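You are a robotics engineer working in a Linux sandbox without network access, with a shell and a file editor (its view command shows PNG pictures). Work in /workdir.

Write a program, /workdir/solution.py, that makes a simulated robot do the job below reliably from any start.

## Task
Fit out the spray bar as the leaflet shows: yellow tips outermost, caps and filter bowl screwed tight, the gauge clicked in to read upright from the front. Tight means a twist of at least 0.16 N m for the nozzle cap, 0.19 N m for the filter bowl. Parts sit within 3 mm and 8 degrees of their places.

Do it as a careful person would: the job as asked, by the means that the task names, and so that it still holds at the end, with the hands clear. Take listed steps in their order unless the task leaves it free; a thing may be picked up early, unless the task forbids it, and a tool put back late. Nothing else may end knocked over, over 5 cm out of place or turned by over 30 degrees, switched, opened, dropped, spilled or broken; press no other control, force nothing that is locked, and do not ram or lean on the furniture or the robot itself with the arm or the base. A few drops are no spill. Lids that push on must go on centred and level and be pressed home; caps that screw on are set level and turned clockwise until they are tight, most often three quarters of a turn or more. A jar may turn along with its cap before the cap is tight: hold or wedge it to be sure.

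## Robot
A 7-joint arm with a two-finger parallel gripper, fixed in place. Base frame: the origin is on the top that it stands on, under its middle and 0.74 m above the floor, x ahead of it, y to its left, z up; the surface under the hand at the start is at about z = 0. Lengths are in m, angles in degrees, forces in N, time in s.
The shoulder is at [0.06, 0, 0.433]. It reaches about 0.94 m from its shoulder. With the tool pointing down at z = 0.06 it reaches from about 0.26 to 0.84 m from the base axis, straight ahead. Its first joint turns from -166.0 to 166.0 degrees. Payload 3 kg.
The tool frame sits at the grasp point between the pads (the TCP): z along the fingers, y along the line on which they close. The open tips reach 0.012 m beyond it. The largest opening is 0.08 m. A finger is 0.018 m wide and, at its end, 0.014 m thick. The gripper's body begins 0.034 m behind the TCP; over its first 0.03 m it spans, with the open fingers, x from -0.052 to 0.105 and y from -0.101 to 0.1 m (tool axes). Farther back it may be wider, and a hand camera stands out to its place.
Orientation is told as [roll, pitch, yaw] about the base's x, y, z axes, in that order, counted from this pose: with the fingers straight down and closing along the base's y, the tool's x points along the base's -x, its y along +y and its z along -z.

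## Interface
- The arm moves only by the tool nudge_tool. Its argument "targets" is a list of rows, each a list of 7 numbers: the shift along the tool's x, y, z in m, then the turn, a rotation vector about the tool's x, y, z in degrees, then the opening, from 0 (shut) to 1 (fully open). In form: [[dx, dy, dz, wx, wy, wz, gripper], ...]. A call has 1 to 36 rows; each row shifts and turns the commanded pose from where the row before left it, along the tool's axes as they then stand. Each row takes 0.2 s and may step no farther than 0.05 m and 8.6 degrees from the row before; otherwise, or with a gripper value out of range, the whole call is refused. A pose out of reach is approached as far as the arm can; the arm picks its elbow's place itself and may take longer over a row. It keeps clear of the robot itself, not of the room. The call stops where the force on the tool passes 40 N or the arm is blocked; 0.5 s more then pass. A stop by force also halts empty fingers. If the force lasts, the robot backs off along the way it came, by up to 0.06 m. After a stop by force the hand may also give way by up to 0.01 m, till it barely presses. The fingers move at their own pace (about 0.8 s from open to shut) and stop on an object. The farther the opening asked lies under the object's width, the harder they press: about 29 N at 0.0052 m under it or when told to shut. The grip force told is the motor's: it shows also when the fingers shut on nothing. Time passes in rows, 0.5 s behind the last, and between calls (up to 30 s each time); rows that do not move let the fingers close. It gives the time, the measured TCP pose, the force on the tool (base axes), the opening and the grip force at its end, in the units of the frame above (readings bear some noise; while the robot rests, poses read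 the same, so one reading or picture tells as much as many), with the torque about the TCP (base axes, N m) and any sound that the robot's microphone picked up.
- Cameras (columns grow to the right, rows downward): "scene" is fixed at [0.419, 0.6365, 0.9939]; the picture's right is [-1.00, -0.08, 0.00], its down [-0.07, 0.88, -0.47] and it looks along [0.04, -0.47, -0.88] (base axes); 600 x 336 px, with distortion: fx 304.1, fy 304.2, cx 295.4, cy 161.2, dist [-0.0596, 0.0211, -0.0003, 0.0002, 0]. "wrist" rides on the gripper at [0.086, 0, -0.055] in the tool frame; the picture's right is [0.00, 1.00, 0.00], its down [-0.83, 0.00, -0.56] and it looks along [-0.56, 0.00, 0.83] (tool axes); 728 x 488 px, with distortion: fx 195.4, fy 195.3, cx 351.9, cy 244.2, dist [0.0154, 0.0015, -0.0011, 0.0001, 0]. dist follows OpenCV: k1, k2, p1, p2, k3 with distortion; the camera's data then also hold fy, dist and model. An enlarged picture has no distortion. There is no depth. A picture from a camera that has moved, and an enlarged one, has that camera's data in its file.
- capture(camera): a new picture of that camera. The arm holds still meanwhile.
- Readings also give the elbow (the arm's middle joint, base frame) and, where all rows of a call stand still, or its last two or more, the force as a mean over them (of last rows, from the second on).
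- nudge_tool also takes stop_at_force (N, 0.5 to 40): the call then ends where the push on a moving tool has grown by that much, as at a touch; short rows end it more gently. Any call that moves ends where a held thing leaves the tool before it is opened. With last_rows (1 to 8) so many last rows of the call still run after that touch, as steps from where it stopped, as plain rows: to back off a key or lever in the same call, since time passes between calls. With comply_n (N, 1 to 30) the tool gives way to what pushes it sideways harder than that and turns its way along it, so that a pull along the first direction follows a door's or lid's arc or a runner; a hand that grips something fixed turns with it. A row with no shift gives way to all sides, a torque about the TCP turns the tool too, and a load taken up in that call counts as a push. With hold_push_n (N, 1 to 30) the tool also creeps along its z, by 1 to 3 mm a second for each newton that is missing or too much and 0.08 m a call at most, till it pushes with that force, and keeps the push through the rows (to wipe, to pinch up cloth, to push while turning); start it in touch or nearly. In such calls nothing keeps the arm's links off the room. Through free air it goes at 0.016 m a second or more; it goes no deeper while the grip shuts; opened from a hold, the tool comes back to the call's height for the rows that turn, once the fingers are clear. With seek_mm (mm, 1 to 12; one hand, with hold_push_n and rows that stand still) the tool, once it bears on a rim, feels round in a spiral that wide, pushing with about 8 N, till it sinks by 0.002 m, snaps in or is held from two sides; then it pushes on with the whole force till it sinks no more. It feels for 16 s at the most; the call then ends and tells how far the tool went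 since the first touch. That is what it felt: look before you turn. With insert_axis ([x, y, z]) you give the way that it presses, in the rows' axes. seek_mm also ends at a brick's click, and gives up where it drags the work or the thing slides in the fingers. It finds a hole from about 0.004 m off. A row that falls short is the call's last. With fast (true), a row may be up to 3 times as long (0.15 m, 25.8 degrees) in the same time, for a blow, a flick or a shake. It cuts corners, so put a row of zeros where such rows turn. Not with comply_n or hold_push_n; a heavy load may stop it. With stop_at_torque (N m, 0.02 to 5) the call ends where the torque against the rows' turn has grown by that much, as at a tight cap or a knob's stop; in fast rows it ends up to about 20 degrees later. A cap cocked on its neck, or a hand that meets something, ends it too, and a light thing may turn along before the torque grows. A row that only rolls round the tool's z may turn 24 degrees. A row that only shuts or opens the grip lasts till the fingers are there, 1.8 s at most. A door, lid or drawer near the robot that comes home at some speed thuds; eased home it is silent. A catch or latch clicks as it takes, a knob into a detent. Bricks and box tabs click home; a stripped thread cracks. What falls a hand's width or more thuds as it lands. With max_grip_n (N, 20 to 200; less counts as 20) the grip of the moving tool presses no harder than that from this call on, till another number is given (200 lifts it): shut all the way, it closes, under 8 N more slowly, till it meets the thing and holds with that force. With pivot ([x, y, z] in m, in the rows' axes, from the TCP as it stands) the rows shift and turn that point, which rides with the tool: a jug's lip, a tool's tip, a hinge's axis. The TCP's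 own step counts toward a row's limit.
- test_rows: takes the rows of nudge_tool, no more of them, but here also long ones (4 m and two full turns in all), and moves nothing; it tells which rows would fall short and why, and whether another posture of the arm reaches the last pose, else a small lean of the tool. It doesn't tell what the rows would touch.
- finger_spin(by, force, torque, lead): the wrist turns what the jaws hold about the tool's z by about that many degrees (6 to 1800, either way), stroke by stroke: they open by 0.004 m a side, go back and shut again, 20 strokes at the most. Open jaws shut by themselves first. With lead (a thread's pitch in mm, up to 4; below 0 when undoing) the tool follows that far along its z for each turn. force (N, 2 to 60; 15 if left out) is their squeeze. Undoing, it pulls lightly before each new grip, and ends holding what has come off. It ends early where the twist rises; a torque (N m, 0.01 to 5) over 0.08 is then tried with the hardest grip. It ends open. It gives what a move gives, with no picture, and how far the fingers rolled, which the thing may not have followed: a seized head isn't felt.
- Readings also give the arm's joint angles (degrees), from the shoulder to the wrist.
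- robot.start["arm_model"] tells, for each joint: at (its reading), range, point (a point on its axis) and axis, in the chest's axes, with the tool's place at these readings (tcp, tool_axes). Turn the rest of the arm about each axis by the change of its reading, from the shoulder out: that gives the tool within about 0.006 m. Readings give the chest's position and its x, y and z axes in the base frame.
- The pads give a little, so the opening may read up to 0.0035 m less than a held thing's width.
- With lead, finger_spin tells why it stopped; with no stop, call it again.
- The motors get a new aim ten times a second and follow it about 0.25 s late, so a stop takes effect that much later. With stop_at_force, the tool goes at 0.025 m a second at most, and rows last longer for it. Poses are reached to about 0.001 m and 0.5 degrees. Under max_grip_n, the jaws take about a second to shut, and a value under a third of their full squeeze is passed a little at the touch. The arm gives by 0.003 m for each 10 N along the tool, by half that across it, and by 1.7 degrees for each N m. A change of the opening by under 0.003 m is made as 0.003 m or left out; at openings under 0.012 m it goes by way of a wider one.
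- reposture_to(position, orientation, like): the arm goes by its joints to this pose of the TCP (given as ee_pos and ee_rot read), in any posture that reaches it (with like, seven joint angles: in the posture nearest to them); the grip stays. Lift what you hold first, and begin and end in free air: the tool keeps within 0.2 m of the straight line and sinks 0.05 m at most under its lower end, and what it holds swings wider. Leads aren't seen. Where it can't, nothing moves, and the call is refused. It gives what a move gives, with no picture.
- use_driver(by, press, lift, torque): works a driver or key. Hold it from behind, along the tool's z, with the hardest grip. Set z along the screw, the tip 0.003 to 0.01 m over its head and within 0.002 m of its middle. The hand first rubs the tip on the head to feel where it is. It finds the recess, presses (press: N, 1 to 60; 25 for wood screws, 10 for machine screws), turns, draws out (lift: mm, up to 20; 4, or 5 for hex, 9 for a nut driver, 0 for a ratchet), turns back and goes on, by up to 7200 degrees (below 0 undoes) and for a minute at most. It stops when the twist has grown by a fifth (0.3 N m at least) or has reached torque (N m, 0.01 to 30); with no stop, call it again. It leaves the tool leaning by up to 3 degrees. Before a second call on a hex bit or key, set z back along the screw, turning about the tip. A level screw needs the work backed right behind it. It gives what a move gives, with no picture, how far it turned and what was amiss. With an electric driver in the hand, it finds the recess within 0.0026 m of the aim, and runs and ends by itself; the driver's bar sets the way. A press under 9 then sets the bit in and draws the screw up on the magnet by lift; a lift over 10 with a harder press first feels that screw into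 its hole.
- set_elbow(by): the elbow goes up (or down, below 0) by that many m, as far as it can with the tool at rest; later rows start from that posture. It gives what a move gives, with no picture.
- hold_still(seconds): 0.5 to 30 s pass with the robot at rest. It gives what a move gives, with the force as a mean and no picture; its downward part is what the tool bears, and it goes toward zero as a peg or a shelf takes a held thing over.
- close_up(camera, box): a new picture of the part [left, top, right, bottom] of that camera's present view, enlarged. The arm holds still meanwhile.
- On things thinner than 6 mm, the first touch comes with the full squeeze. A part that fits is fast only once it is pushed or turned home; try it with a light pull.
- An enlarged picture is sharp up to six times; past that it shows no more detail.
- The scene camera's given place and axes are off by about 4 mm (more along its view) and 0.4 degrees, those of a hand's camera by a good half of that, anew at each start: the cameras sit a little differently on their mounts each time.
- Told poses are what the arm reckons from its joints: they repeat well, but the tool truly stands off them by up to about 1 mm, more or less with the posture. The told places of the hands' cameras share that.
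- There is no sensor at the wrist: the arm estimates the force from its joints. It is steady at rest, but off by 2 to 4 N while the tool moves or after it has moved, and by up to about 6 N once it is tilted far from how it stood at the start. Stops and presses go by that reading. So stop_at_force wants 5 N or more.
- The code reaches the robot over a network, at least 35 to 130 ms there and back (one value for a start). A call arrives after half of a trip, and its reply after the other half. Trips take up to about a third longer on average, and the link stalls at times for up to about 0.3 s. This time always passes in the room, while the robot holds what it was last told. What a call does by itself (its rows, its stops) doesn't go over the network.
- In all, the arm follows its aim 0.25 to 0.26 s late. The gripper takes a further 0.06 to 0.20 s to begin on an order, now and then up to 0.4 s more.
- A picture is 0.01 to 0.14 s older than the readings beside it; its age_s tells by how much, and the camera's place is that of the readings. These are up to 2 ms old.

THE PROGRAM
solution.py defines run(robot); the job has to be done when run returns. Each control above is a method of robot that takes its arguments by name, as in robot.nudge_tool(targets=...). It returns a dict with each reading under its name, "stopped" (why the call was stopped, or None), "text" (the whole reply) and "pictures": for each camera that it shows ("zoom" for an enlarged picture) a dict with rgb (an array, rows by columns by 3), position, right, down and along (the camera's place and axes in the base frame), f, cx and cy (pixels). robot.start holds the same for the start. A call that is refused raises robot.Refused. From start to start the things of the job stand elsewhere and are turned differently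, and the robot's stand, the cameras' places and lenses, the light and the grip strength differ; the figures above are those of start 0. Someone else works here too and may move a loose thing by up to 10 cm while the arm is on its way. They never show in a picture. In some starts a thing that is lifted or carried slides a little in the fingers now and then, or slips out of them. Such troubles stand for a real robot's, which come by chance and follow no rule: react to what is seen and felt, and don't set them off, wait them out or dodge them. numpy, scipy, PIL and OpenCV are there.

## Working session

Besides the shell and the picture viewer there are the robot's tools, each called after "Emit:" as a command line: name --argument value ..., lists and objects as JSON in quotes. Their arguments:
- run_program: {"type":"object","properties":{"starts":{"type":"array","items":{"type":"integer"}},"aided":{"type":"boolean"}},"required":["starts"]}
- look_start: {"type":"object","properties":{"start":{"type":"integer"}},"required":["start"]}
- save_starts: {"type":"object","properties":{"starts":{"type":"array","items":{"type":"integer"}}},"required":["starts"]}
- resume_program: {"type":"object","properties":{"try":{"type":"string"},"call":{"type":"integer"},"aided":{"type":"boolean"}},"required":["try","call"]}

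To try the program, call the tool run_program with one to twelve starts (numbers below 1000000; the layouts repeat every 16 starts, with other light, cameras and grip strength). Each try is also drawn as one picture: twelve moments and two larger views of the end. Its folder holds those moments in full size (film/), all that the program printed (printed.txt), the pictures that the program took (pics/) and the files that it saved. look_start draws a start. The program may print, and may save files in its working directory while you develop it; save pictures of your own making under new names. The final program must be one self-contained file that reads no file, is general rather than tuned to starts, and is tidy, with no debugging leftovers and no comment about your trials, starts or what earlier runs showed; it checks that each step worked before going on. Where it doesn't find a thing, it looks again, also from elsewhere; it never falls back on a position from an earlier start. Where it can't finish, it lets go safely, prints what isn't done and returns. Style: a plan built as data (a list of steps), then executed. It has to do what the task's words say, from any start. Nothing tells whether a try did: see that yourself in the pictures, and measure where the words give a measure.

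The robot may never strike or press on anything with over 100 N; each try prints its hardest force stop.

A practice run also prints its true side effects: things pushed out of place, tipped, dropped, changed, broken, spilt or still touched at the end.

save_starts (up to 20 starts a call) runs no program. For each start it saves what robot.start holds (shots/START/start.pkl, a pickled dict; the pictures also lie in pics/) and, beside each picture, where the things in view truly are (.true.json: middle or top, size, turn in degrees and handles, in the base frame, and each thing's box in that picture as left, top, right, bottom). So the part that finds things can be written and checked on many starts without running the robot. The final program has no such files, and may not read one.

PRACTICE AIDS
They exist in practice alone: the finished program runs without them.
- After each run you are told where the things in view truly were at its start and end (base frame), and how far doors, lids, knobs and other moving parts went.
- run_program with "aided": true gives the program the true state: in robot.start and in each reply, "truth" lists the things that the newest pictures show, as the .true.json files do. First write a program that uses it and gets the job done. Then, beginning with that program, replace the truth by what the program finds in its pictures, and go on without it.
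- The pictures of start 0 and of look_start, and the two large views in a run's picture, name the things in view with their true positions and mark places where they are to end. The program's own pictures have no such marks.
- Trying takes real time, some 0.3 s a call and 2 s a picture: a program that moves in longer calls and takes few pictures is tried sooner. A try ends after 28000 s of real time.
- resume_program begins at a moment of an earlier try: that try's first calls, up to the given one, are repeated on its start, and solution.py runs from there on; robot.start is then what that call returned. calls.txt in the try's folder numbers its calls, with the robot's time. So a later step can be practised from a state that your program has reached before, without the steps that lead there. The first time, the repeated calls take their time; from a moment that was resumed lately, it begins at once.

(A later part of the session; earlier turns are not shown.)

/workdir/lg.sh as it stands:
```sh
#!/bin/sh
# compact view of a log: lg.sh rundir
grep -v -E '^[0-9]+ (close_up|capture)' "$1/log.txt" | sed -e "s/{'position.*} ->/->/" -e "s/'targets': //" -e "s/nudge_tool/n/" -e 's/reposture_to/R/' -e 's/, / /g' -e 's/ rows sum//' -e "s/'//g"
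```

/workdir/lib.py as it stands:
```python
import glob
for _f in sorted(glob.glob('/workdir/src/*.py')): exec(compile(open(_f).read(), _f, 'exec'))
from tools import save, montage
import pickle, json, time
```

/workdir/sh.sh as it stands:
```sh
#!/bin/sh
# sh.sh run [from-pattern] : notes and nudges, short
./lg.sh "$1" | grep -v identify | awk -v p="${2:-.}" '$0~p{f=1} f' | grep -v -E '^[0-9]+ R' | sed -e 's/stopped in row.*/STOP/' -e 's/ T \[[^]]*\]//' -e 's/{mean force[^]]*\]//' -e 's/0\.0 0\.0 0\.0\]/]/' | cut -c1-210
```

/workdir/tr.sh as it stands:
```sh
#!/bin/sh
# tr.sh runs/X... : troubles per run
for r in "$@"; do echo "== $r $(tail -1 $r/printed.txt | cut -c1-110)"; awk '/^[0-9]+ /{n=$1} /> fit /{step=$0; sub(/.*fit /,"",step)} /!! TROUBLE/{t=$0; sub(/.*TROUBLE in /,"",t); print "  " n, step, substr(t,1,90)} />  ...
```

Emit:
run_program --starts '[98,100,105,111,96,97,99,101]' --aided true

```text
start 98: the program ran to its end; ended at 1614 s after 849 calls; force stops 1, the hardest at 40 N; side effects: none; picture: runs/042_start98/film.png
truly, at the start (base frame, m): nozzle strainer middle [0.431, 0.41, 0.022], turned 102.0 degrees; nozzle seal middle [0.284, 0.687, 0.017], turned -90.0 degrees; nozzle strainer middle [0.391, 0.467, 0.022], turned -6.0 degrees; nozzle seal middle [0.284, 0.642, 0.017], turned -90.0 degrees; nozzle strainer middle [0.202, 0.737, 0.022], turned 171.0 degrees; nozzle seal middle [0.284, 0.597, 0.017], turned -90.0 degrees; blue spray tip middle [0.387, 0.111, 0.011], turned -71.0 degrees; nozzle strainer middle [0.222, 0.278, 0.022], turned 155.0 degrees; nozzle seal middle [0.284, 0.553, 0.017], turned -90.0 degrees; yellow spray tip middle [0.26, -0.07, 0.011], turned -80.0 degrees; filter element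 middle [0.396, 0.303, 0.028], turned -81.0 degrees; nozzle cap middle [0.461, -0.003, 0.014], turned -86.0 degrees; nozzle cap middle [0.209, -0.103, 0.014], turned -92.0 degrees; nozzle cap middle [0.337, 0.02, 0.014], turned -60.0 degrees; nozzle cap middle [0.345, -0.087, 0.014], turned -72.0 degrees; filter bowl middle [0.193, 0.517, 0.023], turned -121.0 degrees
truly, at the end (base frame, m): yellow spray tip middle [0.299, 0.168, 0.097], turned 4.0 degrees; blue spray tip middle [0.3, 0.233, 0.097], turned -26.0 degrees; blue spray tip middle [0.3, 0.298, 0.097], turned -41.0 degrees; yellow spray tip middle [0.299, 0.363, 0.097], turned -19.0 degrees; filter element middle [0.3, 0.438, 0.072], turned -51.0 degrees; nozzle cap middle [0.3, 0.298, 0.079], turned -139.0 degrees; nozzle cap middle [0.3, 0.168, 0.079], turned 29.0 degrees; nozzle cap middle [0.3, 0.363, 0.079], turned -60.0 degrees; nozzle cap middle [0.3, 0.233, 0.079], turned -70.0 degrees; filter bowl middle [0.3, 0.437, 0.082], turned 111.0 degrees; pressure gauge middle [0.3, 0.1, 0.072], turned -91.0 degrees; leaflet middle [0.557, 0.364, 0.133], turned -91.0 degrees

start 100: the program ran to its end; ended at 1669 s after 906 calls; force stops 0; side effects: none; picture: runs/042_start100/film.png
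truly, at the start (base frame, m): nozzle strainer middle [0.384, 0.24, 0.022], turned -65.0 degrees; yellow spray tip middle [0.399, -0.219, 0.011], turned -125.0 degrees; nozzle strainer middle [0.381, 0.414, 0.022], turned 19.0 degrees; blue spray tip middle [0.332, -0.25, 0.011], turned -81.0 degrees; nozzle strainer middle [0.332, 0.234, 0.026], turned -70.0 degrees; blue spray tip middle [0.222, -0.206, 0.011], turned -125.0 degrees; yellow spray tip middle [0.259, -0.298, 0.011], turned -93.0 degrees; nozzle cap middle [0.328, -0.168, 0.014], turned -96.0 degrees; nozzle cap middle [0.197, -0.299, 0.014], turned -83.0 degrees; nozzle cap middle [0.401, -0.135, 0.014], turned -94.0 degrees; nozzle cap middle [0.345, -0.301, 0.014], turned -4.0 degrees; filter bowl middle [0.204, 0.14, 0.023], turned 0.0 degrees; pressure gauge middle [0.19, -0.075, 0.031], turned -90.0 degrees; leaflet middle [0.52, 0.122, 0.133], turned -90.0 degrees
truly, at the end (base frame, m): yellow spray tip middle [0.301, 0.163, 0.097], turned -65.0 degrees; blue spray tip middle [0.3, 0.033, 0.097], turned -31.0 degrees; blue spray tip middle [0.3, 0.098, 0.097], turned -55.0 degrees; yellow spray tip middle [0.3, -0.032, 0.097], turned -53.0 degrees; filter element middle [0.3, 0.238, 0.072], turned -46.0 degrees; nozzle cap middle [0.3, 0.098, 0.079], turned -157.0 degrees; nozzle cap middle [0.3, -0.032, 0.079], turned 161.0 degrees; nozzle cap middle [0.3, 0.163, 0.079], turned -179.0 degrees; nozzle cap middle [0.3, 0.033, 0.079], turned -75.0 degrees; filter bowl middle [0.3, 0.237, 0.082], turned -149.0 degrees; pressure gauge middle [0.3, -0.1, 0.072], turned -91.0 degrees; leaflet middle [0.52, 0.122, 0.133], turned -90.0 degrees

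start 105: the program ran to its end; ended at 1668 s after 873 calls; force stops 0; side effects: none; picture: runs/042_start105/film.png
truly, at the start (base frame, m): nozzle strainer middle [0.562, 0.015, 0.022], turned -172.0 degrees; nozzle seal middle [0.687, 0.286, 0.017], turned -135.0 degrees; yellow spray tip middle [0.145, -0.215, 0.011], turned -107.0 degrees; nozzle strainer middle [0.496, 0.184, 0.022], turned -135.0 degrees; nozzle seal middle [0.655, 0.254, 0.017], turned -135.0 degrees; blue spray tip middle [0.054, -0.31, 0.011], turned -116.0 degrees; nozzle strainer middle [0.392, 0.255, 0.022], turned 125.0 degrees; nozzle seal middle [0.623, 0.222, 0.017], turned -135.0 degrees; blue spray tip middle [0.219, -0.161, 0.011], turned -128.0 degrees; nozzle strainer middle [0.46, -0.102, 0.022], turned 36.0 degrees; nozzle seal middle [0.591, 0.19, 0.017], turned -135.0 degrees; yellow spray tip middle [0.083, -0.177, 0.011], turned -139.0 degrees; filter element middle [0.731, 0.378, 0.028], turned -35.0 degrees; nozzle cap middle [0.149, -0.141, 0.014], turned -107.0 degrees; nozzle cap middle [0.173, -0.297, 0.014], turned -156.0 degrees; nozzle cap middle [0.331, -0.297, 0.014], turned -145.0 degrees
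truly, at the end (base frame, m): yellow spray tip middle [0.469, 0.045, 0.097], turned -81.0 degrees; blue spray tip middle [0.423, -0.001, 0.097], turned -26.0 degrees; blue spray tip middle [0.377, -0.047, 0.097], turned -38.0 degrees; yellow spray tip middle [0.332, -0.093, 0.097], turned -67.0 degrees; filter element middle [0.521, 0.098, 0.072], turned -55.0 degrees; nozzle cap middle [0.331, -0.093, 0.079], turned -130.0 degrees; nozzle cap middle [0.377, -0.047, 0.079], turned 157.0 degrees; nozzle cap middle [0.469, 0.045, 0.079], turned 161.0 degrees; nozzle cap middle [0.423, -0.001, 0.079], turned -150.0 degrees; filter bowl middle [0.521, 0.097, 0.082], turned -163.0 degrees; pressure gauge middle [0.283, -0.141, 0.072], turned -136.0 degrees; leaflet middle [0.659, -0.135, 0.133], turned -136.0 degrees

start 111: the program ran to its end; ended at 1478 s after 801 calls; force stops 2, the hardest at 40 N; side effects: none; picture: runs/042_start111/film.png
truly, at the start (base frame, m): nozzle strainer middle [0.447, 0.594, 0.022], turned 25.0 degrees; nozzle seal middle [0.284, 0.687, 0.017], turned -90.0 degrees; yellow spray tip middle [0.327, -0.092, 0.011], turned -114.0 degrees; nozzle strainer middle [0.036, 0.449, 0.022], turned 115.0 degrees; nozzle seal middle [0.284, 0.642, 0.017], turned -90.0 degrees; nozzle strainer middle [0.261, 0.359, 0.026], turned -113.0 degrees; nozzle seal middle [0.284, 0.597, 0.017], turned -90.0 degrees; blue spray tip middle [0.263, 0.01, 0.011], turned -104.0 degrees; nozzle strainer middle [0.333, 0.208, 0.026], turned 75.0 degrees; nozzle seal middle [0.284, 0.553, 0.017], turned -90.0 degrees; yellow spray tip middle [0.244, -0.04, 0.011], turned -72.0 degrees; filter element middle [0.546, 0.631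, 0.028], turned -133.0 degrees; nozzle cap middle [0.329, -0.011, 0.014], turned -98.0 degrees; nozzle cap middle [0.48, -0.083, 0.014], turned -168.0 degrees; nozzle cap middle [0.513, 0.008, 0.014], turned -74.0 degrees; nozzle cap middle [0.399, -0.051, 0.014], turned -78.0 degrees
truly, at the end (base frame, m): yellow spray tip middle [0.299, 0.168, 0.097], turned -55.0 degrees; blue spray tip middle [0.299, 0.233, 0.097], turned -79.0 degrees; blue spray tip middle [0.3, 0.298, 0.097], turned -104.0 degrees; yellow spray tip middle [0.3, 0.363, 0.097], turned -50.0 degrees; filter element middle [0.3, 0.437, 0.072], turned 116.0 degrees; nozzle cap middle [0.3, 0.363, 0.08], turned -32.0 degrees; nozzle cap middle [0.3, 0.168, 0.079], turned 127.0 degrees; nozzle cap middle [0.3, 0.298, 0.079], turned 173.0 degrees; nozzle cap middle [0.3, 0.233, 0.079], turned -134.0 degrees; filter bowl middle [0.3, 0.437, 0.082], turned -117.0 degrees; pressure gauge middle [0.3, 0.1, 0.072], turned -89.0 degrees; leaflet middle [0.502, 0.298, 0.133], turned -87.0 degrees

start 96: the program ran to its end; ended at 1542 s after 803 calls; force stops 0; side effects: none; picture: runs/042_start96/film.png
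truly, at the start (base frame, m): nozzle strainer middle [0.378, 0.166, 0.022], turned 48.0 degrees; nozzle seal middle [0.687, 0.286, 0.017], turned -135.0 degrees; yellow spray tip middle [0.095, -0.21, 0.011], turned -103.0 degrees; nozzle strainer middle [0.605, 0.024, 0.022], turned 160.0 degrees; nozzle seal middle [0.655, 0.254, 0.017], turned -135.0 degrees; blue spray tip middle [0.196, -0.266, 0.011], turned 174.0 degrees; nozzle strainer middle [0.388, 0.233, 0.022], turned 172.0 degrees; nozzle seal middle [0.623, 0.222, 0.017], turned -135.0 degrees; blue spray tip middle [0.175, -0.215, 0.011], turned -165.0 degrees; nozzle strainer middle [0.829, 0.14, 0.022], turned 47.0 degrees; nozzle seal middle [0.591, 0.19, 0.017], turned -135.0 degrees; yellow spray tip middle [0.056, -0.241, 0.011], turned -132.0 degrees; filter element middle [0.548, 0.387, 0.028], turned -129.0 degrees; nozzle cap middle [0.24, -0.226, 0.014], turned -151.0 degrees; nozzle cap middle [0.14, -0.313, 0.014], turned -141.0 degrees; nozzle cap middle [0.372, -0.352, 0.014], turned -138.0 degrees
truly, at the end (base frame, m): yellow spray tip middle [0.469, 0.045, 0.097], turned -179.0 degrees; blue spray tip middle [0.378, -0.047, 0.097], turned -136.0 degrees; blue spray tip middle [0.424, -0.001, 0.097], turned -106.0 degrees; yellow spray tip middle [0.332, -0.093, 0.097], turned -62.0 degrees; filter element middle [0.521, 0.097, 0.072], turned -159.0 degrees; nozzle cap middle [0.469, 0.045, 0.079], turned -135.0 degrees; nozzle cap middle [0.377, -0.047, 0.079], turned -174.0 degrees; nozzle cap middle [0.331, -0.093, 0.079], turned 116.0 degrees; nozzle cap middle [0.423, -0.001, 0.079], turned 8.0 degrees; filter bowl middle [0.521, 0.097, 0.082], turned -153.0 degrees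; pressure gauge middle [0.283, -0.141, 0.072], turned -135.0 degrees; leaflet middle [0.597, -0.207, 0.133], turned -135.0 degrees

start 97: the program ran to its end; ended at 1678 s after 888 calls; force stops 0; side effects: none; picture: runs/042_start97/film.png
truly, at the start (base frame, m): nozzle strainer middle [0.747, -0.488, 0.022], turned -161.0 degrees; nozzle seal middle [0.787, -0.284, 0.017], turned 180.0 degrees; yellow spray tip middle [0.146, -0.166, 0.011], turned -109.0 degrees; nozzle strainer middle [0.733, -0.197, 0.022], turned -104.0 degrees; nozzle seal middle [0.742, -0.284, 0.017], turned 180.0 degrees; blue spray tip middle [-0.067, -0.384, 0.011], turned -167.0 degrees; nozzle strainer middle [0.565, -0.183, 0.022], turned -172.0 degrees; nozzle seal middle [0.697, -0.284, 0.017], turned 180.0 degrees; blue spray tip middle [0.123, -0.223, 0.011], turned -152.0 degrees; nozzle strainer middle [0.321, -0.205, 0.022], turned 72.0 degrees; nozzle seal middle [0.652, -0.284, 0.017], turned 180.0 degrees; yellow spray tip middle [0.093, -0.4, 0.011], turned 179.0 degrees; filter element middle [0.602, -0.348, 0.028], turned -172.0 degrees; nozzle cap middle [-0.008, -0.317, 0.014], turned 74.0 degrees; nozzle cap middle [0.105, -0.325, 0.014], turned -168.0 degrees; nozzle cap middle [0.028, -0.483, 0.014], turned -143.0 degrees
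truly, at the end (base frame, m): yellow spray tip middle [0.267, -0.3, 0.097], turned -129.0 degrees; blue spray tip middle [0.333, -0.3, 0.097], turned -107.0 degrees; blue spray tip middle [0.397, -0.3, 0.097], turned 88.0 degrees; yellow spray tip middle [0.463, -0.301, 0.097], turned -131.0 degrees; filter element middle [0.538, -0.3, 0.072], turned -172.0 degrees; nozzle cap middle [0.463, -0.3, 0.079], turned 116.0 degrees; nozzle cap middle [0.333, -0.3, 0.079], turned 20.0 degrees; nozzle cap middle [0.398, -0.3, 0.079], turned 160.0 degrees; nozzle cap middle [0.268, -0.3, 0.079], turned 155.0 degrees; filter bowl middle [0.537, -0.3, 0.082], turned 148.0 degrees; pressure gauge middle [0.2, -0.3, 0.072], turned -179.0 degrees; leaflet middle [0.467, -0.53, 0.133], turned -173.0 degrees

start 99: the program ran to its end; ended at 1688 s after 922 calls; force stops 0; side effects: none; picture: runs/042_start99/film.png
truly, at the start (base frame, m): nozzle strainer middle [0.817, -0.384, 0.022], turned 32.0 degrees; nozzle seal middle [0.787, -0.284, 0.017], turned 180.0 degrees; yellow spray tip middle [0.125, -0.167, 0.011], turned -180.0 degrees; nozzle strainer middle [0.701, -0.162, 0.022], turned -108.0 degrees; nozzle seal middle [0.742, -0.284, 0.017], turned 180.0 degrees; blue spray tip middle [-0.06, -0.257, 0.011], turned -176.0 degrees; nozzle strainer middle [0.446, -0.413, 0.022], turned 14.0 degrees; nozzle seal middle [0.697, -0.284, 0.017], turned 180.0 degrees; blue spray tip middle [0.166, -0.206, 0.011], turned -158.0 degrees; nozzle strainer middle [0.552, -0.395, 0.022], turned -100.0 degrees; nozzle seal middle [0.652, -0.284, 0.017], turned 180.0 degrees; yellow spray tip middle [0.023, -0.238, 0.011], turned -178.0 degrees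; filter element middle [0.875, -0.185, 0.028], turned -18.0 degrees; nozzle cap middle [0.075, -0.215, 0.014], turned -164.0 degrees; nozzle cap middle [-0.001, -0.325, 0.014], turned 168.0 degrees; nozzle cap middle [0.124, -0.389, 0.014], turned -10.0 degrees
truly, at the end (base frame, m): yellow spray tip middle [0.269, -0.3, 0.097], turned 170.0 degrees; blue spray tip middle [0.399, -0.3, 0.097], turned -96.0 degrees; blue spray tip middle [0.333, -0.3, 0.097], turned 172.0 degrees; yellow spray tip middle [0.463, -0.301, 0.097], turned -109.0 degrees; filter element middle [0.537, -0.3, 0.072], turned -88.0 degrees; nozzle cap middle [0.333, -0.3, 0.079], turned 132.0 degrees; nozzle cap middle [0.268, -0.3, 0.079], turned 120.0 degrees; nozzle cap middle [0.463, -0.3, 0.079], turned -69.0 degrees; nozzle cap middle [0.398, -0.3, 0.079], turned -34.0 degrees; filter bowl middle [0.537, -0.3, 0.082], turned 143.0 degrees; pressure gauge middle [0.2, -0.3, 0.072], turned 180.0 degrees; leaflet middle [0.396, -0.575, 0.133], turned 179.0 degrees

start 101: the program ran to its end; ended at 1417 s after 751 calls; force stops 0; side effects: none; picture: runs/042_start101/film.png
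truly, at the start (base frame, m): nozzle strainer middle [0.467, 0.179, 0.022], turned 28.0 degrees; nozzle seal middle [0.687, 0.286, 0.017], turned -135.0 degrees; yellow spray tip middle [0.169, -0.242, 0.011], turned 84.0 degrees; nozzle strainer middle [0.766, 0.133, 0.022], turned -17.0 degrees; nozzle seal middle [0.655, 0.254, 0.017], turned -135.0 degrees; blue spray tip middle [0.229, -0.336, 0.011], turned 62.0 degrees; nozzle strainer middle [0.637, 0.082, 0.022], turned -52.0 degrees; nozzle seal middle [0.623, 0.222, 0.017], turned -135.0 degrees; blue spray tip middle [0.384, -0.178, 0.011], turned -23.0 degrees; nozzle strainer middle [0.478, -0.075, 0.022], turned 14.0 degrees; nozzle seal middle [0.591, 0.19, 0.017], turned -135.0 degrees; yellow spray tip middle [0.17, -0.133, 0.011], turned -97.0 degrees; filter element middle [0.538, 0.232, 0.028], turned -57.0 degrees; nozzle cap middle [0.133, -0.187, 0.014], turned -137.0 degrees; nozzle cap middle [0.238, -0.238, 0.014], turned -134.0 degrees; nozzle cap middle [0.302, -0.276, 0.014], turned -140.0 degrees
truly, at the end (base frame, m): yellow spray tip middle [0.469, 0.045, 0.097], turned 144.0 degrees; blue spray tip middle [0.377, -0.047, 0.097], turned 112.0 degrees; blue spray tip middle [0.423, -0.001, 0.097], turned 6.0 degrees; yellow spray tip middle [0.331, -0.094, 0.097], turned -76.0 degrees; filter element middle [0.522, 0.097, 0.072], turned -77.0 degrees; nozzle cap middle [0.331, -0.093, 0.079], turned -19.0 degrees; nozzle cap middle [0.423, -0.001, 0.079], turned -177.0 degrees; nozzle cap middle [0.469, 0.045, 0.079], turned 179.0 degrees; nozzle cap middle [0.377, -0.047, 0.08], turned -146.0 degrees; filter bowl middle [0.521, 0.097, 0.082], turned 73.0 degrees; pressure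 gauge middle [0.283, -0.141, 0.072], turned -135.0 degrees; leaflet middle [0.549, -0.245, 0.133], turned -132.0 degrees
```

```bash
cd /workdir && ./tr.sh runs/042_* ; cat runs/042_*/printed.txt | grep -v "^$" | cut -c1-200 | tail -20
```

```text
== runs/042_start100 
  284 refused
     x2
  317 (strainer port 4) set_down
  319 refused
     x11
  727 (filter bowl neck) set_down
     x2
  821 (gauge coupler) set_down
     x2
== runs/042_start101 
  732 refused
== runs/042_start105 
  388 (seal port 3) choose the hand has no way to the seal
     x2
  665 (cap port 4) set_down
  762 (filter bowl neck) set_down
     x2
== runs/042_start111 
  192 refused
  660 (filter element neck) take the arm has no free route
  719 (filter bowl neck) set_down
== runs/042_start96 
  690 (filter bowl neck) set_down
     x2
== runs/042_start97 
  341 (strainer port 4) set_down
  567 (yellow tip port 4) set_down
  776 (filter bowl neck) set_down
     x2
== runs/042_start98 
  534 (yellow tip port 4) set_down
     x2
  765 (filter bowl neck) set_down
  769 (filter bowl neck) measure_load the filter bowl was not seen in the fingers
== runs/042_start99 
  424 (seal port 4) set_down
  441 (seal port 4) take the seal is no longer where it was
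  495 (seal port 4) choose the hand has no way to the seal
  810 (filter bowl neck) set_down
     x2
```

```bash
cd /workdir && cat rg.sh; ./rg.sh runs/042_start105 375 400 | cut -c1-220 | head -60
```

```text
#!/bin/sh
# rg.sh run from to [width] : short log between two calls
./sh.sh "runs/$1" | awk -v a=$2 -v b=$3 '$1+0>=a {f=1} $1+0>b{f=0} f' | sed -e 's/ q\[[^]]*\]//' -e 's/stop_at_force/sf/' -e 's/{*stops so far.*//' | cut -c1-${4:-165}grep: runs/runs/042_start105/log.txt: No such file or directory
```

```bash
cd /workdir && ./rg.sh runs/042_start99 408 500 | grep "#" | cut -c1-240 | head -90
```

```text
grep: runs/runs/042_start99/log.txt: No such file or directory
```

```bash
cd /workdir && ./rg.sh 042_start105 375 400 220 | head -40
```

```text
378 n {2 [0.3 0.2 12.0 ] g 19.5} -> 546.9 [0.4223 -0.0004 0.1034] [0.0 0.1 -0.1] F [0.8 0.8 1.1] gap 0.0207 4.3    
379 n {3 [-0.0 0.0 8.0 ] g 19.5 sf: 7.0} -> 548.1 [0.4227 -0.0012 0.0957] [0.0 0.1 -0.1] F [0.0 0.8 0.8] gap 0.0207 4.6    
380 n {9 [-0.0 0.0 10.1 ] g 19.5 sf: 7.0} -> 549.7 [0.4232 -0.0007 0.0944] [0.0 0.1 -0.1] F [1.1 0.0 2.2] gap 0.0207 4.2 STOP
381 n {8 [-0.0 -0.0 8.7 0.0 -0.0 -0.1] g 19.5 sf: 7.0} -> 551.1 [0.4232 -0.0008 0.0939] [0.1 0.1 0.0] F [0.0 0.2 1.2] gap 0.0204 19.1 STOP
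382 n {7 [-0.0 -0.0 8.2 0.1 -0.0 -0.0] g 19.5 sf: 7.0} -> 552.9 [0.4231 -0.0009 0.0909] [0.1 0.1 0.0] F [-1.6 0.5 -0.2] gap 0.0204 19.0 STOP
383 n {5 [-0.0 -0.0 5.2 0.1 -0.0 -0.0] g 19.5 sf: 7.0} -> 554.1 [0.4233 -0.0009 0.0905] [0.1 0.1 0.0] F [-2.0 0.6 0.6] gap 0.0204 19.0 STOP
  # push_down (F[422.5 -0.8 88.8] h0.0 7) -> 0.0017 
384 n {1 [0.0 0.0 0.0 ] g 32.0} -> 555.1 [0.4233 -0.0009 0.0905] [0.1 0.1 0.0] F [-1.9 0.5 0.1] gap 0.0322 0.2   } 
385 n {2 [0.0 0.0 -13.3 ] g 32.0} -> 556.1 [0.4228 -0.0008 0.1037] [0.1 0.0 0.0] F [-1.3 0.2 0.6] gap 0.0322 0.1    
386 n {1 [0.0 0.0 -12.0 ] g 32.0} -> 557.0 [0.4226 -0.0009 0.1157] [0.1 0.0 0.0] F [-1.1 -1.0 0.5] gap 0.0322 0.1    
  # locate SdarkP[422.4 -0.8 82.0]->(P[421.6 -0.8 82.6]ax[-0.031 0.017 0.999] 1) TRUE seal d[1.5 -0.3 -4.1] tilt 0 yaw -146.0
  # > fit (seal port 3)
  # > search (seal)
  # !! TROUBLE in choose the hand has no way to the seal
  # > recover ()
389 hold_still {seconds: 2.0} -> 590.8 [0.4227 -0.0009 0.1155] [0.1 0.1 0.0] F [-1.2 -0.9 0.6] gap 0.0322 0.1   } 
  # > look_at ([0.423 -0.001 0.116] 0.22)
391 n {1 [0.0 0.0 0.0 ] g 80.0} -> 593.9 [0.4225 -0.0006 0.22] [-0.1 15.2 0.0] F [0.3 0.9 2.2] gap 0.0799 0.0   } 
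  # notice 0 1 1 2 3 1 1 1
  # > inspect (port 3)
  # locate SredP[376.8 -47.0 50.0]->(P[376.8 -46.9 49.5]ax[0.011 0.002 1.0] 1) TRUE strainer d[-0.0 -0.2 1.0] tilt 0 yaw -177.0
  # > search (seal)
  # !! TROUBLE in choose the hand has no way to the seal
  # > recover ()
397 hold_still {seconds: 2.0} -> 631.6 [0.3768 -0.0471 0.1351] [0.1 0.0 -9.9] F [-0.3 0.0 0.3] gap 0.0799 0.0   } 
  # > look_at ([0.377 -0.047 0.135] 0.22)
399 n {1 [0.0 0.0 0.0 ] g 80.0} -> 634.7 [0.4161 -0.0527 0.2197] [0.0 15.1 -8.3] F [-0.1 -0.2 -0.6] gap 0.0799 0.1   } 
  # notice 0 2 1 2 3 1 1 1
  # > inspect (port 3)
  # locate SredP[376.8 -47.0 50.0]->(P[376.9 -46.9 49.5]ax[0.01 0.002 1.0] 1) TRUE strainer d[-0.1 -0.2 1.0] tilt 0 yaw -177.0
  # > search (seal)
  # choose (seal port 3) -> (sealP[656.3 255.1 13.6] Way(at [656.9 255.2 25.0] h10 l-10 hov[0.0 0.0 58.0] c0.06)) 8.1s
  # > take (sealP[656.3 255.1 13.6] Way(at [656.9 255.2 25.0] h10 l-10 hov[0.0 0.0 58.0] c0.06))
```

```bash
cd /workdir && ./rg.sh 042_start99 408 500 230 | grep "#" | head -70
```

```text
  # locate SdarkP[75.3 -215.2 -0.1]->(P[75.4 -215.0 0.5] 0.722) TRUE cap d[-0.4 -0.0 -0.5] tilt 0 yaw -164.0
  # measure_load like 0.81 d[0.1 0.4 0.2] P[-8.0 0.0 17.1]ax[0.498 0.0 -0.867] lean -29.9 tilt 0.2 TRUE cap d[0.3 -0.1 -1.0] tilt 0 yaw -165.0
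  # > set_down ()
  # > lower (Way(at [40.0 -441.6 18.8] h270 l-30 hov[0.0 0.0 72.0] c0.01) [0.04 -0.44 0.0])
  # measure_load like 0.89 d[0.1 0.7 0.1] P[-8.0 -0.0 17.1]ax[0.498 0.0 -0.867] lean -29.9 tilt 0.1 TRUE cap d[-0.0 -0.2 -0.9] tilt 0 yaw -165.0
  # notice 0 1 1 2 3 1 1 1
  # > search (seal)
  # choose (seal port 4) -> (sealP[61.4 -211.1 10.5]ax[1.0 -0.013 0.018] Way(ASKEW at [63.4 -214.6 16.3] h326 l-41 hov[42.0 -29.0 68.0] c-0.36)) 27.3s
  # > take (sealP[61.4 -211.1 10.5]ax[1.0 -0.013 0.018] Way(ASKEW at [63.4 -214.6 16.3] h326 l-41 hov[42.0 -29.0 68.0] c-0.36))
  # notice 0 1 1 2 3 1 1 1
  # locate SdarkP[61.4 -211.1 10.5]ax[1.0 -0.013 0.018]->(P[65.5 -212.9 10.5]ax[1.0 -0.013 0.018] 0) TRUE none
  # !! TROUBLE in take the seal is no longer where it was
  # > recover ()
  # > look_at ([0.106 -0.244 0.084] 0.22)
  # notice 0 0 1 2 3 1 1 1
  # > inspect (port 4)
  # locate SredP[268.0 -299.7 50.0]->(P[268.1 -300.4 49.6]ax[0.008 -0.014 1.0] 1) TRUE strainer d[-0.3 -0.3 0.9] tilt 0 yaw 163.0
  # > search (seal)
  # > look_at ([0.382 -0.275 0.0] 0.24)
  # notice 0 0 1 2 3 1 1 1
  # > look_at ([0.112 -0.248 0.0] 0.24)
  # notice 0 0 1 2 3 1 1 1
  # > look_at ([0.137 -0.568 0.0] 0.24)
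  # notice 0 0 1 2 3 1 1 1
  # > look_at ([0.374 -0.584 0.0] 0.24)
  # notice 0 1 1 2 3 1 1 1
  # !! TROUBLE in choose the hand has no way to the seal
  # > recover ()
  # > look_at ([0.335 -0.51 0.24] 0.22)
  # notice 0 1 1 2 3 1 1 1
  # > inspect (port 4)
  # locate SredP[268.0 -299.7 50.0]->(P[268.2 -300.3 49.6]ax[0.005 -0.015 1.0] 1) TRUE strainer d[-0.4 -0.4 0.9] tilt 0 yaw 163.0
  # > search (seal)
  # choose (seal port 4) -> (sealP[788.4 -283.8 14.0] Way(at [788.0 -283.5 25.3] h320 l10 hov[0.0 0.0 58.0] c0.22)) 7.0s
  # > take (sealP[788.4 -283.8 14.0] Way(at [788.0 -283.5 25.3] h320 l10 hov[0.0 0.0 58.0] c0.22))
```

```bash
cd /workdir && cat sh.sh; grep -n "identify\|phantom" runs/042_start105/log.txt | grep -i seal | cut -c1-220 | head -20; echo; grep -n "identify\|phantom" runs/042_start99/log.txt | grep -i seal | cut -c1-220 | head; sed -n 1,200p dev_wrap.py | cut -c1-200
```

```text
#!/bin/sh
# sh.sh run [from-pattern] : notes and nudges, short
./lg.sh "$1" | grep -v identify | awk -v p="${2:-.}" '$0~p{f=1} f' | grep -v -E '^[0-9]+ R' | sed -e 's/stopped in row.*/STOP/' -e 's/ T \[[^]]*\]//' -e 's/{mean force[^]]*\]//' -e 's/0\.0 0\.0 0\.0\]/]/' | cut -c1-210
24:  # identify seal(P[623.4, 222.3, 13.5] 1)
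46:  # identify seal(P[162.1, -315.6, 10.5]ax[0.824, 0.566, 0.024] 0.324)
48:  # identify seal(P[263.3, -356.5, 10.5]ax[0.19, -0.982, -0.001] 0.393)
50:  # identify seal(P[326.9, -310.2, 10.5]ax[0.251, -0.968, -0.002] 0.42)
52:  # identify seal(P[175.1, -279.6, 10.5]ax[-0.08, -0.996, 0.04] 0.312)
54:  # identify seal(P[266.3, -323.3, 10.5]ax[0.267, -0.963, 0.025] 0.328)
56:  # identify seal(P[165.7, -139.0, 10.7]ax[-0.998, -0.039, -0.045] 0.262)
58:  # identify seal(P[140.1, -143.6, 10.5]ax[-0.858, -0.513, -0.027] 0.403)
60:  # identify seal(P[723.5, 367.1, 10.5]ax[0.644, 0.765, 0.016] 0.131)
108:  # identify seal(P[591.9, 191.3, 14.0] 1)
191:  # identify seal(P[301.2, -158.3, 4.0] 0)
193:  # identify seal(P[301.0, -104.3, 4.0] 1)
195:  # identify seal(P[461.8, -105.2, 0.1] 0)
197:  # identify seal(P[281.5, -157.9, 4.0] 0)
199:  # identify seal(P[289.6, -109.0, 14.5]ax[-0.928, 0.371, 0.023] 0.627)
462:  # identify seal(P[725.8, 365.8, 10.5]ax[0.577, 0.817, 0.014] 0.133)
464:  # identify seal(P[688.1, 286.9, 13.7] 0.965)
466:  # identify seal(P[656.3, 255.1, 13.6] 1)

24:  # identify seal(P[698.0, -284.1, 14.1] 1)
26:  # identify seal(P[743.1, -284.2, 14.2] 1)
28:  # identify seal(P[652.9, -284.1, 14.1] 1)
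47:  # identify seal(P[115.8, -397.5, 10.3]ax[0.671, 0.737, 0.078] 0.403)
49:  # identify seal(P[11.2, -313.6, 10.9]ax[-0.715, -0.695, -0.075] 0.333)
51:  # identify seal(P[73.6, -309.8, 10.6]ax[0.693, 0.719, 0.053] 0.311)
53:  # identify seal(P[88.1, -225.6, 10.6]ax[-0.706, 0.707, -0.053] 0.346)
55:  # identify seal(P[-21.3, -330.1, 10.5]ax[0.981, -0.192, 0.042] 0.327)
57:  # identify seal(P[61.4, -211.1, 10.4]ax[1.0, -0.013, 0.018] 0.551)
526:  # identify seal(P[451.8, -309.6, 44.1] 0.19)


# ======== dev only
_R = lambda x, n=1: np.round(np.asarray(x, float), n).tolist()
def _fmt(x):
    if isinstance(x, Pose): return f"P{_R(x.foot * 1e3)}" + ('' if x.axis[2] > .99999 else f"ax{_R(x.axis, 3)}")
    if isinstance(x, Way): return f"Way({'ASKEW ' * x.askew}at {_R(x.goal.origin * 1e3)} h{x.heading % 360:.0f} l{np.degrees(np.arctan2(-x.goal.axes[2, 0], -x.goal.axes[2, 2])):.0f} hov{_R(x.hover * 1
    if isinstance(x, Frame): return f"F{_R(x.origin * 1e3)} h{(bearing(x.axes[:, 1]) - 90) % 360:.1f}"
    if isinstance(x, Thing): return x.kind.name + _fmt(x.pose)
    if isinstance(x, Kind): return x.name
    if isinstance(x, Shape): return 'S' + x.channel
    if isinstance(x, (tuple, list)): return '(' + ' '.join(map(_fmt, x)) + ')'
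    if isinstance(x, np.ndarray): return str(_R(x, 3))
    if isinstance(x, (float, np.floating)): return f'{x:.3g}'
    if isinstance(x, View): return 'view'
    if callable(x): return 'fn'
    return str(x)
_T = {}
def _true(c):
    L = _T['tap'].truth
    L = L.get('things', []) if isinstance(L, dict) else L
    L = [t for t in L if 'centre' in t]
    if not L: return ''
    t = min(L, key=lambda t: np.linalg.norm(t['centre'] - c))
    return f" TRUE {t['name'].split()[-1]} d{_R((t['centre'] - c) * 1e3)} tilt {t.get('tilt')} yaw {t.get('yaw')}" if np.linalg.norm(t['centre'] - c) < .03 else ' TRUE none'
def _wrap(cls, name, enter=False, after=None):
    f = getattr(cls, name)
    def g(self, *a, **k):
        if enter: _T['tap'].note('>', name, _fmt(a))
        t = _time.process_time()
        try: r = f(self, *a, **k)
        except Trouble as e:
            if not getattr(e, 'said', 0): _T['tap'].note('!! TROUBLE in', name, e); e.said = 1
            raise
        if after: _T['tap'].note(name, after(self, r, *a))
        elif not enter: _T['tap'].note(name, _fmt(a), '->', _fmt(r), f'{_time.process_time() - t:.1f}s' if _time.process_time() - t > 1 else '')
        return r
    setattr(cls, name, g)
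_look = Arm.look
def _look2(self, point=None, width=None):
    import sys
    keep = self.picture; got = []
    self.picture = lambda *a: got.append(keep(*a)) or got[0]
    try: v = _look(self, point, width)
    finally: del self.picture
    pic = dict(got[0]); pic['jpg'] = cv2.imencode('.jpg', pic.pop('rgb'), [cv2.IMWRITE_JPEG_QUALITY, 97, cv2.IMWRITE_JPEG_SAMPLING_FACTOR, cv2.IMWRITE_JPEG_SAMPLING_FACTOR_444])[1]
    _pickle.dump(dict(name=sys._getframe(1).f_code.co_name, pic=pic, camera=v.camera.__dict__, tool=v.tool.__dict__, gap=self.gap, point=point, call=_T['tap'].n, truth=_T['tap'].truth), _T['views']); 
    return v
Arm.look = _look2
_fit = Shape.fit
def _fit2(self, pose, view, *a, **k):
    r = _fit(self, pose, view, *a, **k)
    _pickle.dump(dict(fit=_T['tap'].n, shape=(self.channel, np.c_[self.r * 1e3, self.z * 1e3, np.r_[0, self.coloured]], self.contrast, self.flanks), start=pose.__dict__, pose=r[0].__dict__, q=r[1]), _
    return r
Shape.fit = _fit2
for _n in ('fit', 'take', 'put', 'set_down', 'lower', 'look_at', 'screw', 'recover', 'press_home', 'inspect', 'lift_off', 'retire', 'search'): _wrap(Fitter, _n, True)
for _n in ('choose', 'way_to_socket', 'push_down', 'sight_sockets'): _wrap(Fitter, _n)
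_wrap(Shape, 'locate', after=lambda sh, r, p, *a: _fmt(sh) + _fmt(p) + '->' + _fmt(r[:2]) + _true(r[0].at(sh.height / 2)))
def _likes(cls):
    f = cls.likeness
    def g(self, pose, view):
        r = _T['like'] = f(self, pose, view); _T['pose'] = pose; return r
    cls.likeness = g
_likes(Shape); _likes(Dial)
_wrap(Fitter, 'measure_load', after=lambda s, r: f"like {_T['like']:.2f} d{_R((_T['pose'].inner(s.arm.tool).foot - s.load.held.foot) * 1e3)} " + _fmt(s.load.held) + f' lean {upright_lean(s.load.held):
_wrap(Bench, 'identify', after=lambda s, r, k, *a: k.name + _fmt(r))
_wrap(Bench, 'notice', after=lambda s, r, *a: ' '.join(str(sum(t.kind is k for t in s.loose)) for k in KINDS))
_wrap(Bench, 'align_bar', after=lambda s, r, S: _fmt(s.bar) + str([(n, _R(s.bar.inner(p) * 1e3 - (SOCKETS[n][0] * 1e3, 0, SOCKETS[n][3][1] * 1e3))) for n, p in S]))
def _dump(s, r):
    b = s.bench
    _pickle.dump(dict(start={k: v for k, v in _T['tap'].start.items() if k != 'truth'}, tint=b.tint, bar=b.bar.__dict__, boxes=[(x.frame.__dict__, x.low, x.high) for x in (b.top, b.tray, *b.leaflet)],
                      loose=[(t.kind.name, t.pose.__dict__) for t in b.loose], perches=[(k.name, p) for k, p in b.perches]), open('bench.pkl', 'wb'))
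    return _fmt(b.loose) + ' mount ' + str(_R(s.arm.mount.origin * 1e3, 2))
_wrap(Fitter, 'survey', after=_dump)
_run = run
def run(robot):
    _T['tap'] = Tap(robot); _T['views'] = open('views.pkl', 'wb')
    try: _run(_T['tap'])
    finally: _T['views'].close()
```

```bash
cd /workdir && sed -n 186,200p runs/042_start105/log.txt | cut -c1-150; cat vw.py | head -40
```

```text
175 nudge_tool {'targets': '1 rows sum [0.0, 0.0, 0.0, 0.0, 0.0, 0.0] g 32.0'} -> 190.6 [0.4704, 0.0457, 0.1164] [0.0, 0.0, 9.9] F [2.2, 2.7, 0.4] T [
176 reposture_to {'position': [0.483, 0.047, 0.132], 'orientation': [-0.101, -0.337, 9.984], 'like': [5.933, 20.148, 0.282, 149.578, -1.034, 9.94, -2.
177 reposture_to {'position': [0.157, -0.239, 0.092], 'orientation': [0.0, 20.0, -60.0], 'like': [-62.036, 19.347, -4.434, 163.559, -2.523, 17.049, -3
179 capture
181 close_up
  # identify seal(P[301.2, -158.3, 4.0] 0)
183 close_up
  # identify seal(P[301.0, -104.3, 4.0] 1)
185 close_up
  # identify seal(P[461.8, -105.2, 0.1] 0)
187 close_up
  # identify seal(P[281.5, -157.9, 4.0] 0)
189 close_up
  # identify seal(P[289.6, -109.0, 14.5]ax[-0.928, 0.371, 0.023] 0.627)
  # notice 3 3 2 2 4 1 1 1
"""viewer: vw.py rundir call [call ...] -> v/a.png ; list: vw.py rundir"""
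import sys, pickle, numpy as np, cv2
from lib import *
def load(run):
    out=[]
    with open(run+'/views.pkl','rb') as f:
        while True:
            try: out.append(pickle.load(f))
            except EOFError: break
    return out
def mkview(d):
    pic=dict(d['pic']); pic['rgb']=cv2.imdecode(pic.pop('jpg'),cv2.IMREAD_COLOR)
    tool=Frame(**d['tool'])
    v=View(pic,Frame(**d['camera']),[Box(tool@b.frame,b.low,b.high) for b in finger_boxes(d['gap'])+HAND_BODY[:1]]); v.tool=tool; v.rgb=pic['rgb']; v.call=d['call']; v.name=d['name']; v.gap=d['gap']
    return v
def views_of(run):
    return {d['call']:d for d in load(run) if 'pic' in d}
def draw(v,pairs,img=None,scale=1):
    img=v.rgb.copy() if img is None else img
    for shape,pose,col in pairs:
        p=shape.contour(pose,v)[0]
        for x,y in v.project(p): cv2.circle(img,(int(round(x*16)),int(round(y*16))),14,col,-1,cv2.LINE_AA,4)
    return img
def sheet(imgs,cols=3,size=(546,366),out='v/a.png'):
    imgs=[cv2.resize(i,size,interpolation=cv2.INTER_AREA) for i in imgs]
    cols=min(cols,len(imgs))
    while len(imgs)%cols: imgs.append(np.zeros_like(imgs[0]))
    cv2.imwrite(out,np.vstack([np.hstack(imgs[k:k+cols]) for k in range(0,len(imgs),cols)])[...,::-1])
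if __name__=='__main__':
    D=load(sys.argv[1]); args=[a for a in sys.argv[2:] if not a.startswith('-')]
    if not args:
        print(' '.join(f"{d['call']}:{d['name'][:9]}" for d in D if 'pic' in d and d['name']!='find_new')); sys.exit()
    imgs=[]
    for c in map(int,args):
        d=min((d for d in D if 'pic' in d),key=lambda d:abs(d['call']-c)); v=mkview(d)
        fits=[f for f in D if f.get('fit')==d['call']]
        img=v.rgb.copy()
        if '-g' in sys.argv: img=(255*(img/255.)**.55).astype(np.uint8)
        if fits and '-n' not in sys.argv:
            f=max(fits,key=lambda f:f['q']); img=draw(v,[(Shape(*f['shape']),Pose(**f['pose']),(255,0,255))],img)
```

```bash
cd /workdir && python vw.py runs/042_start105 179 183 189 -g
```

```text
(no output)
```

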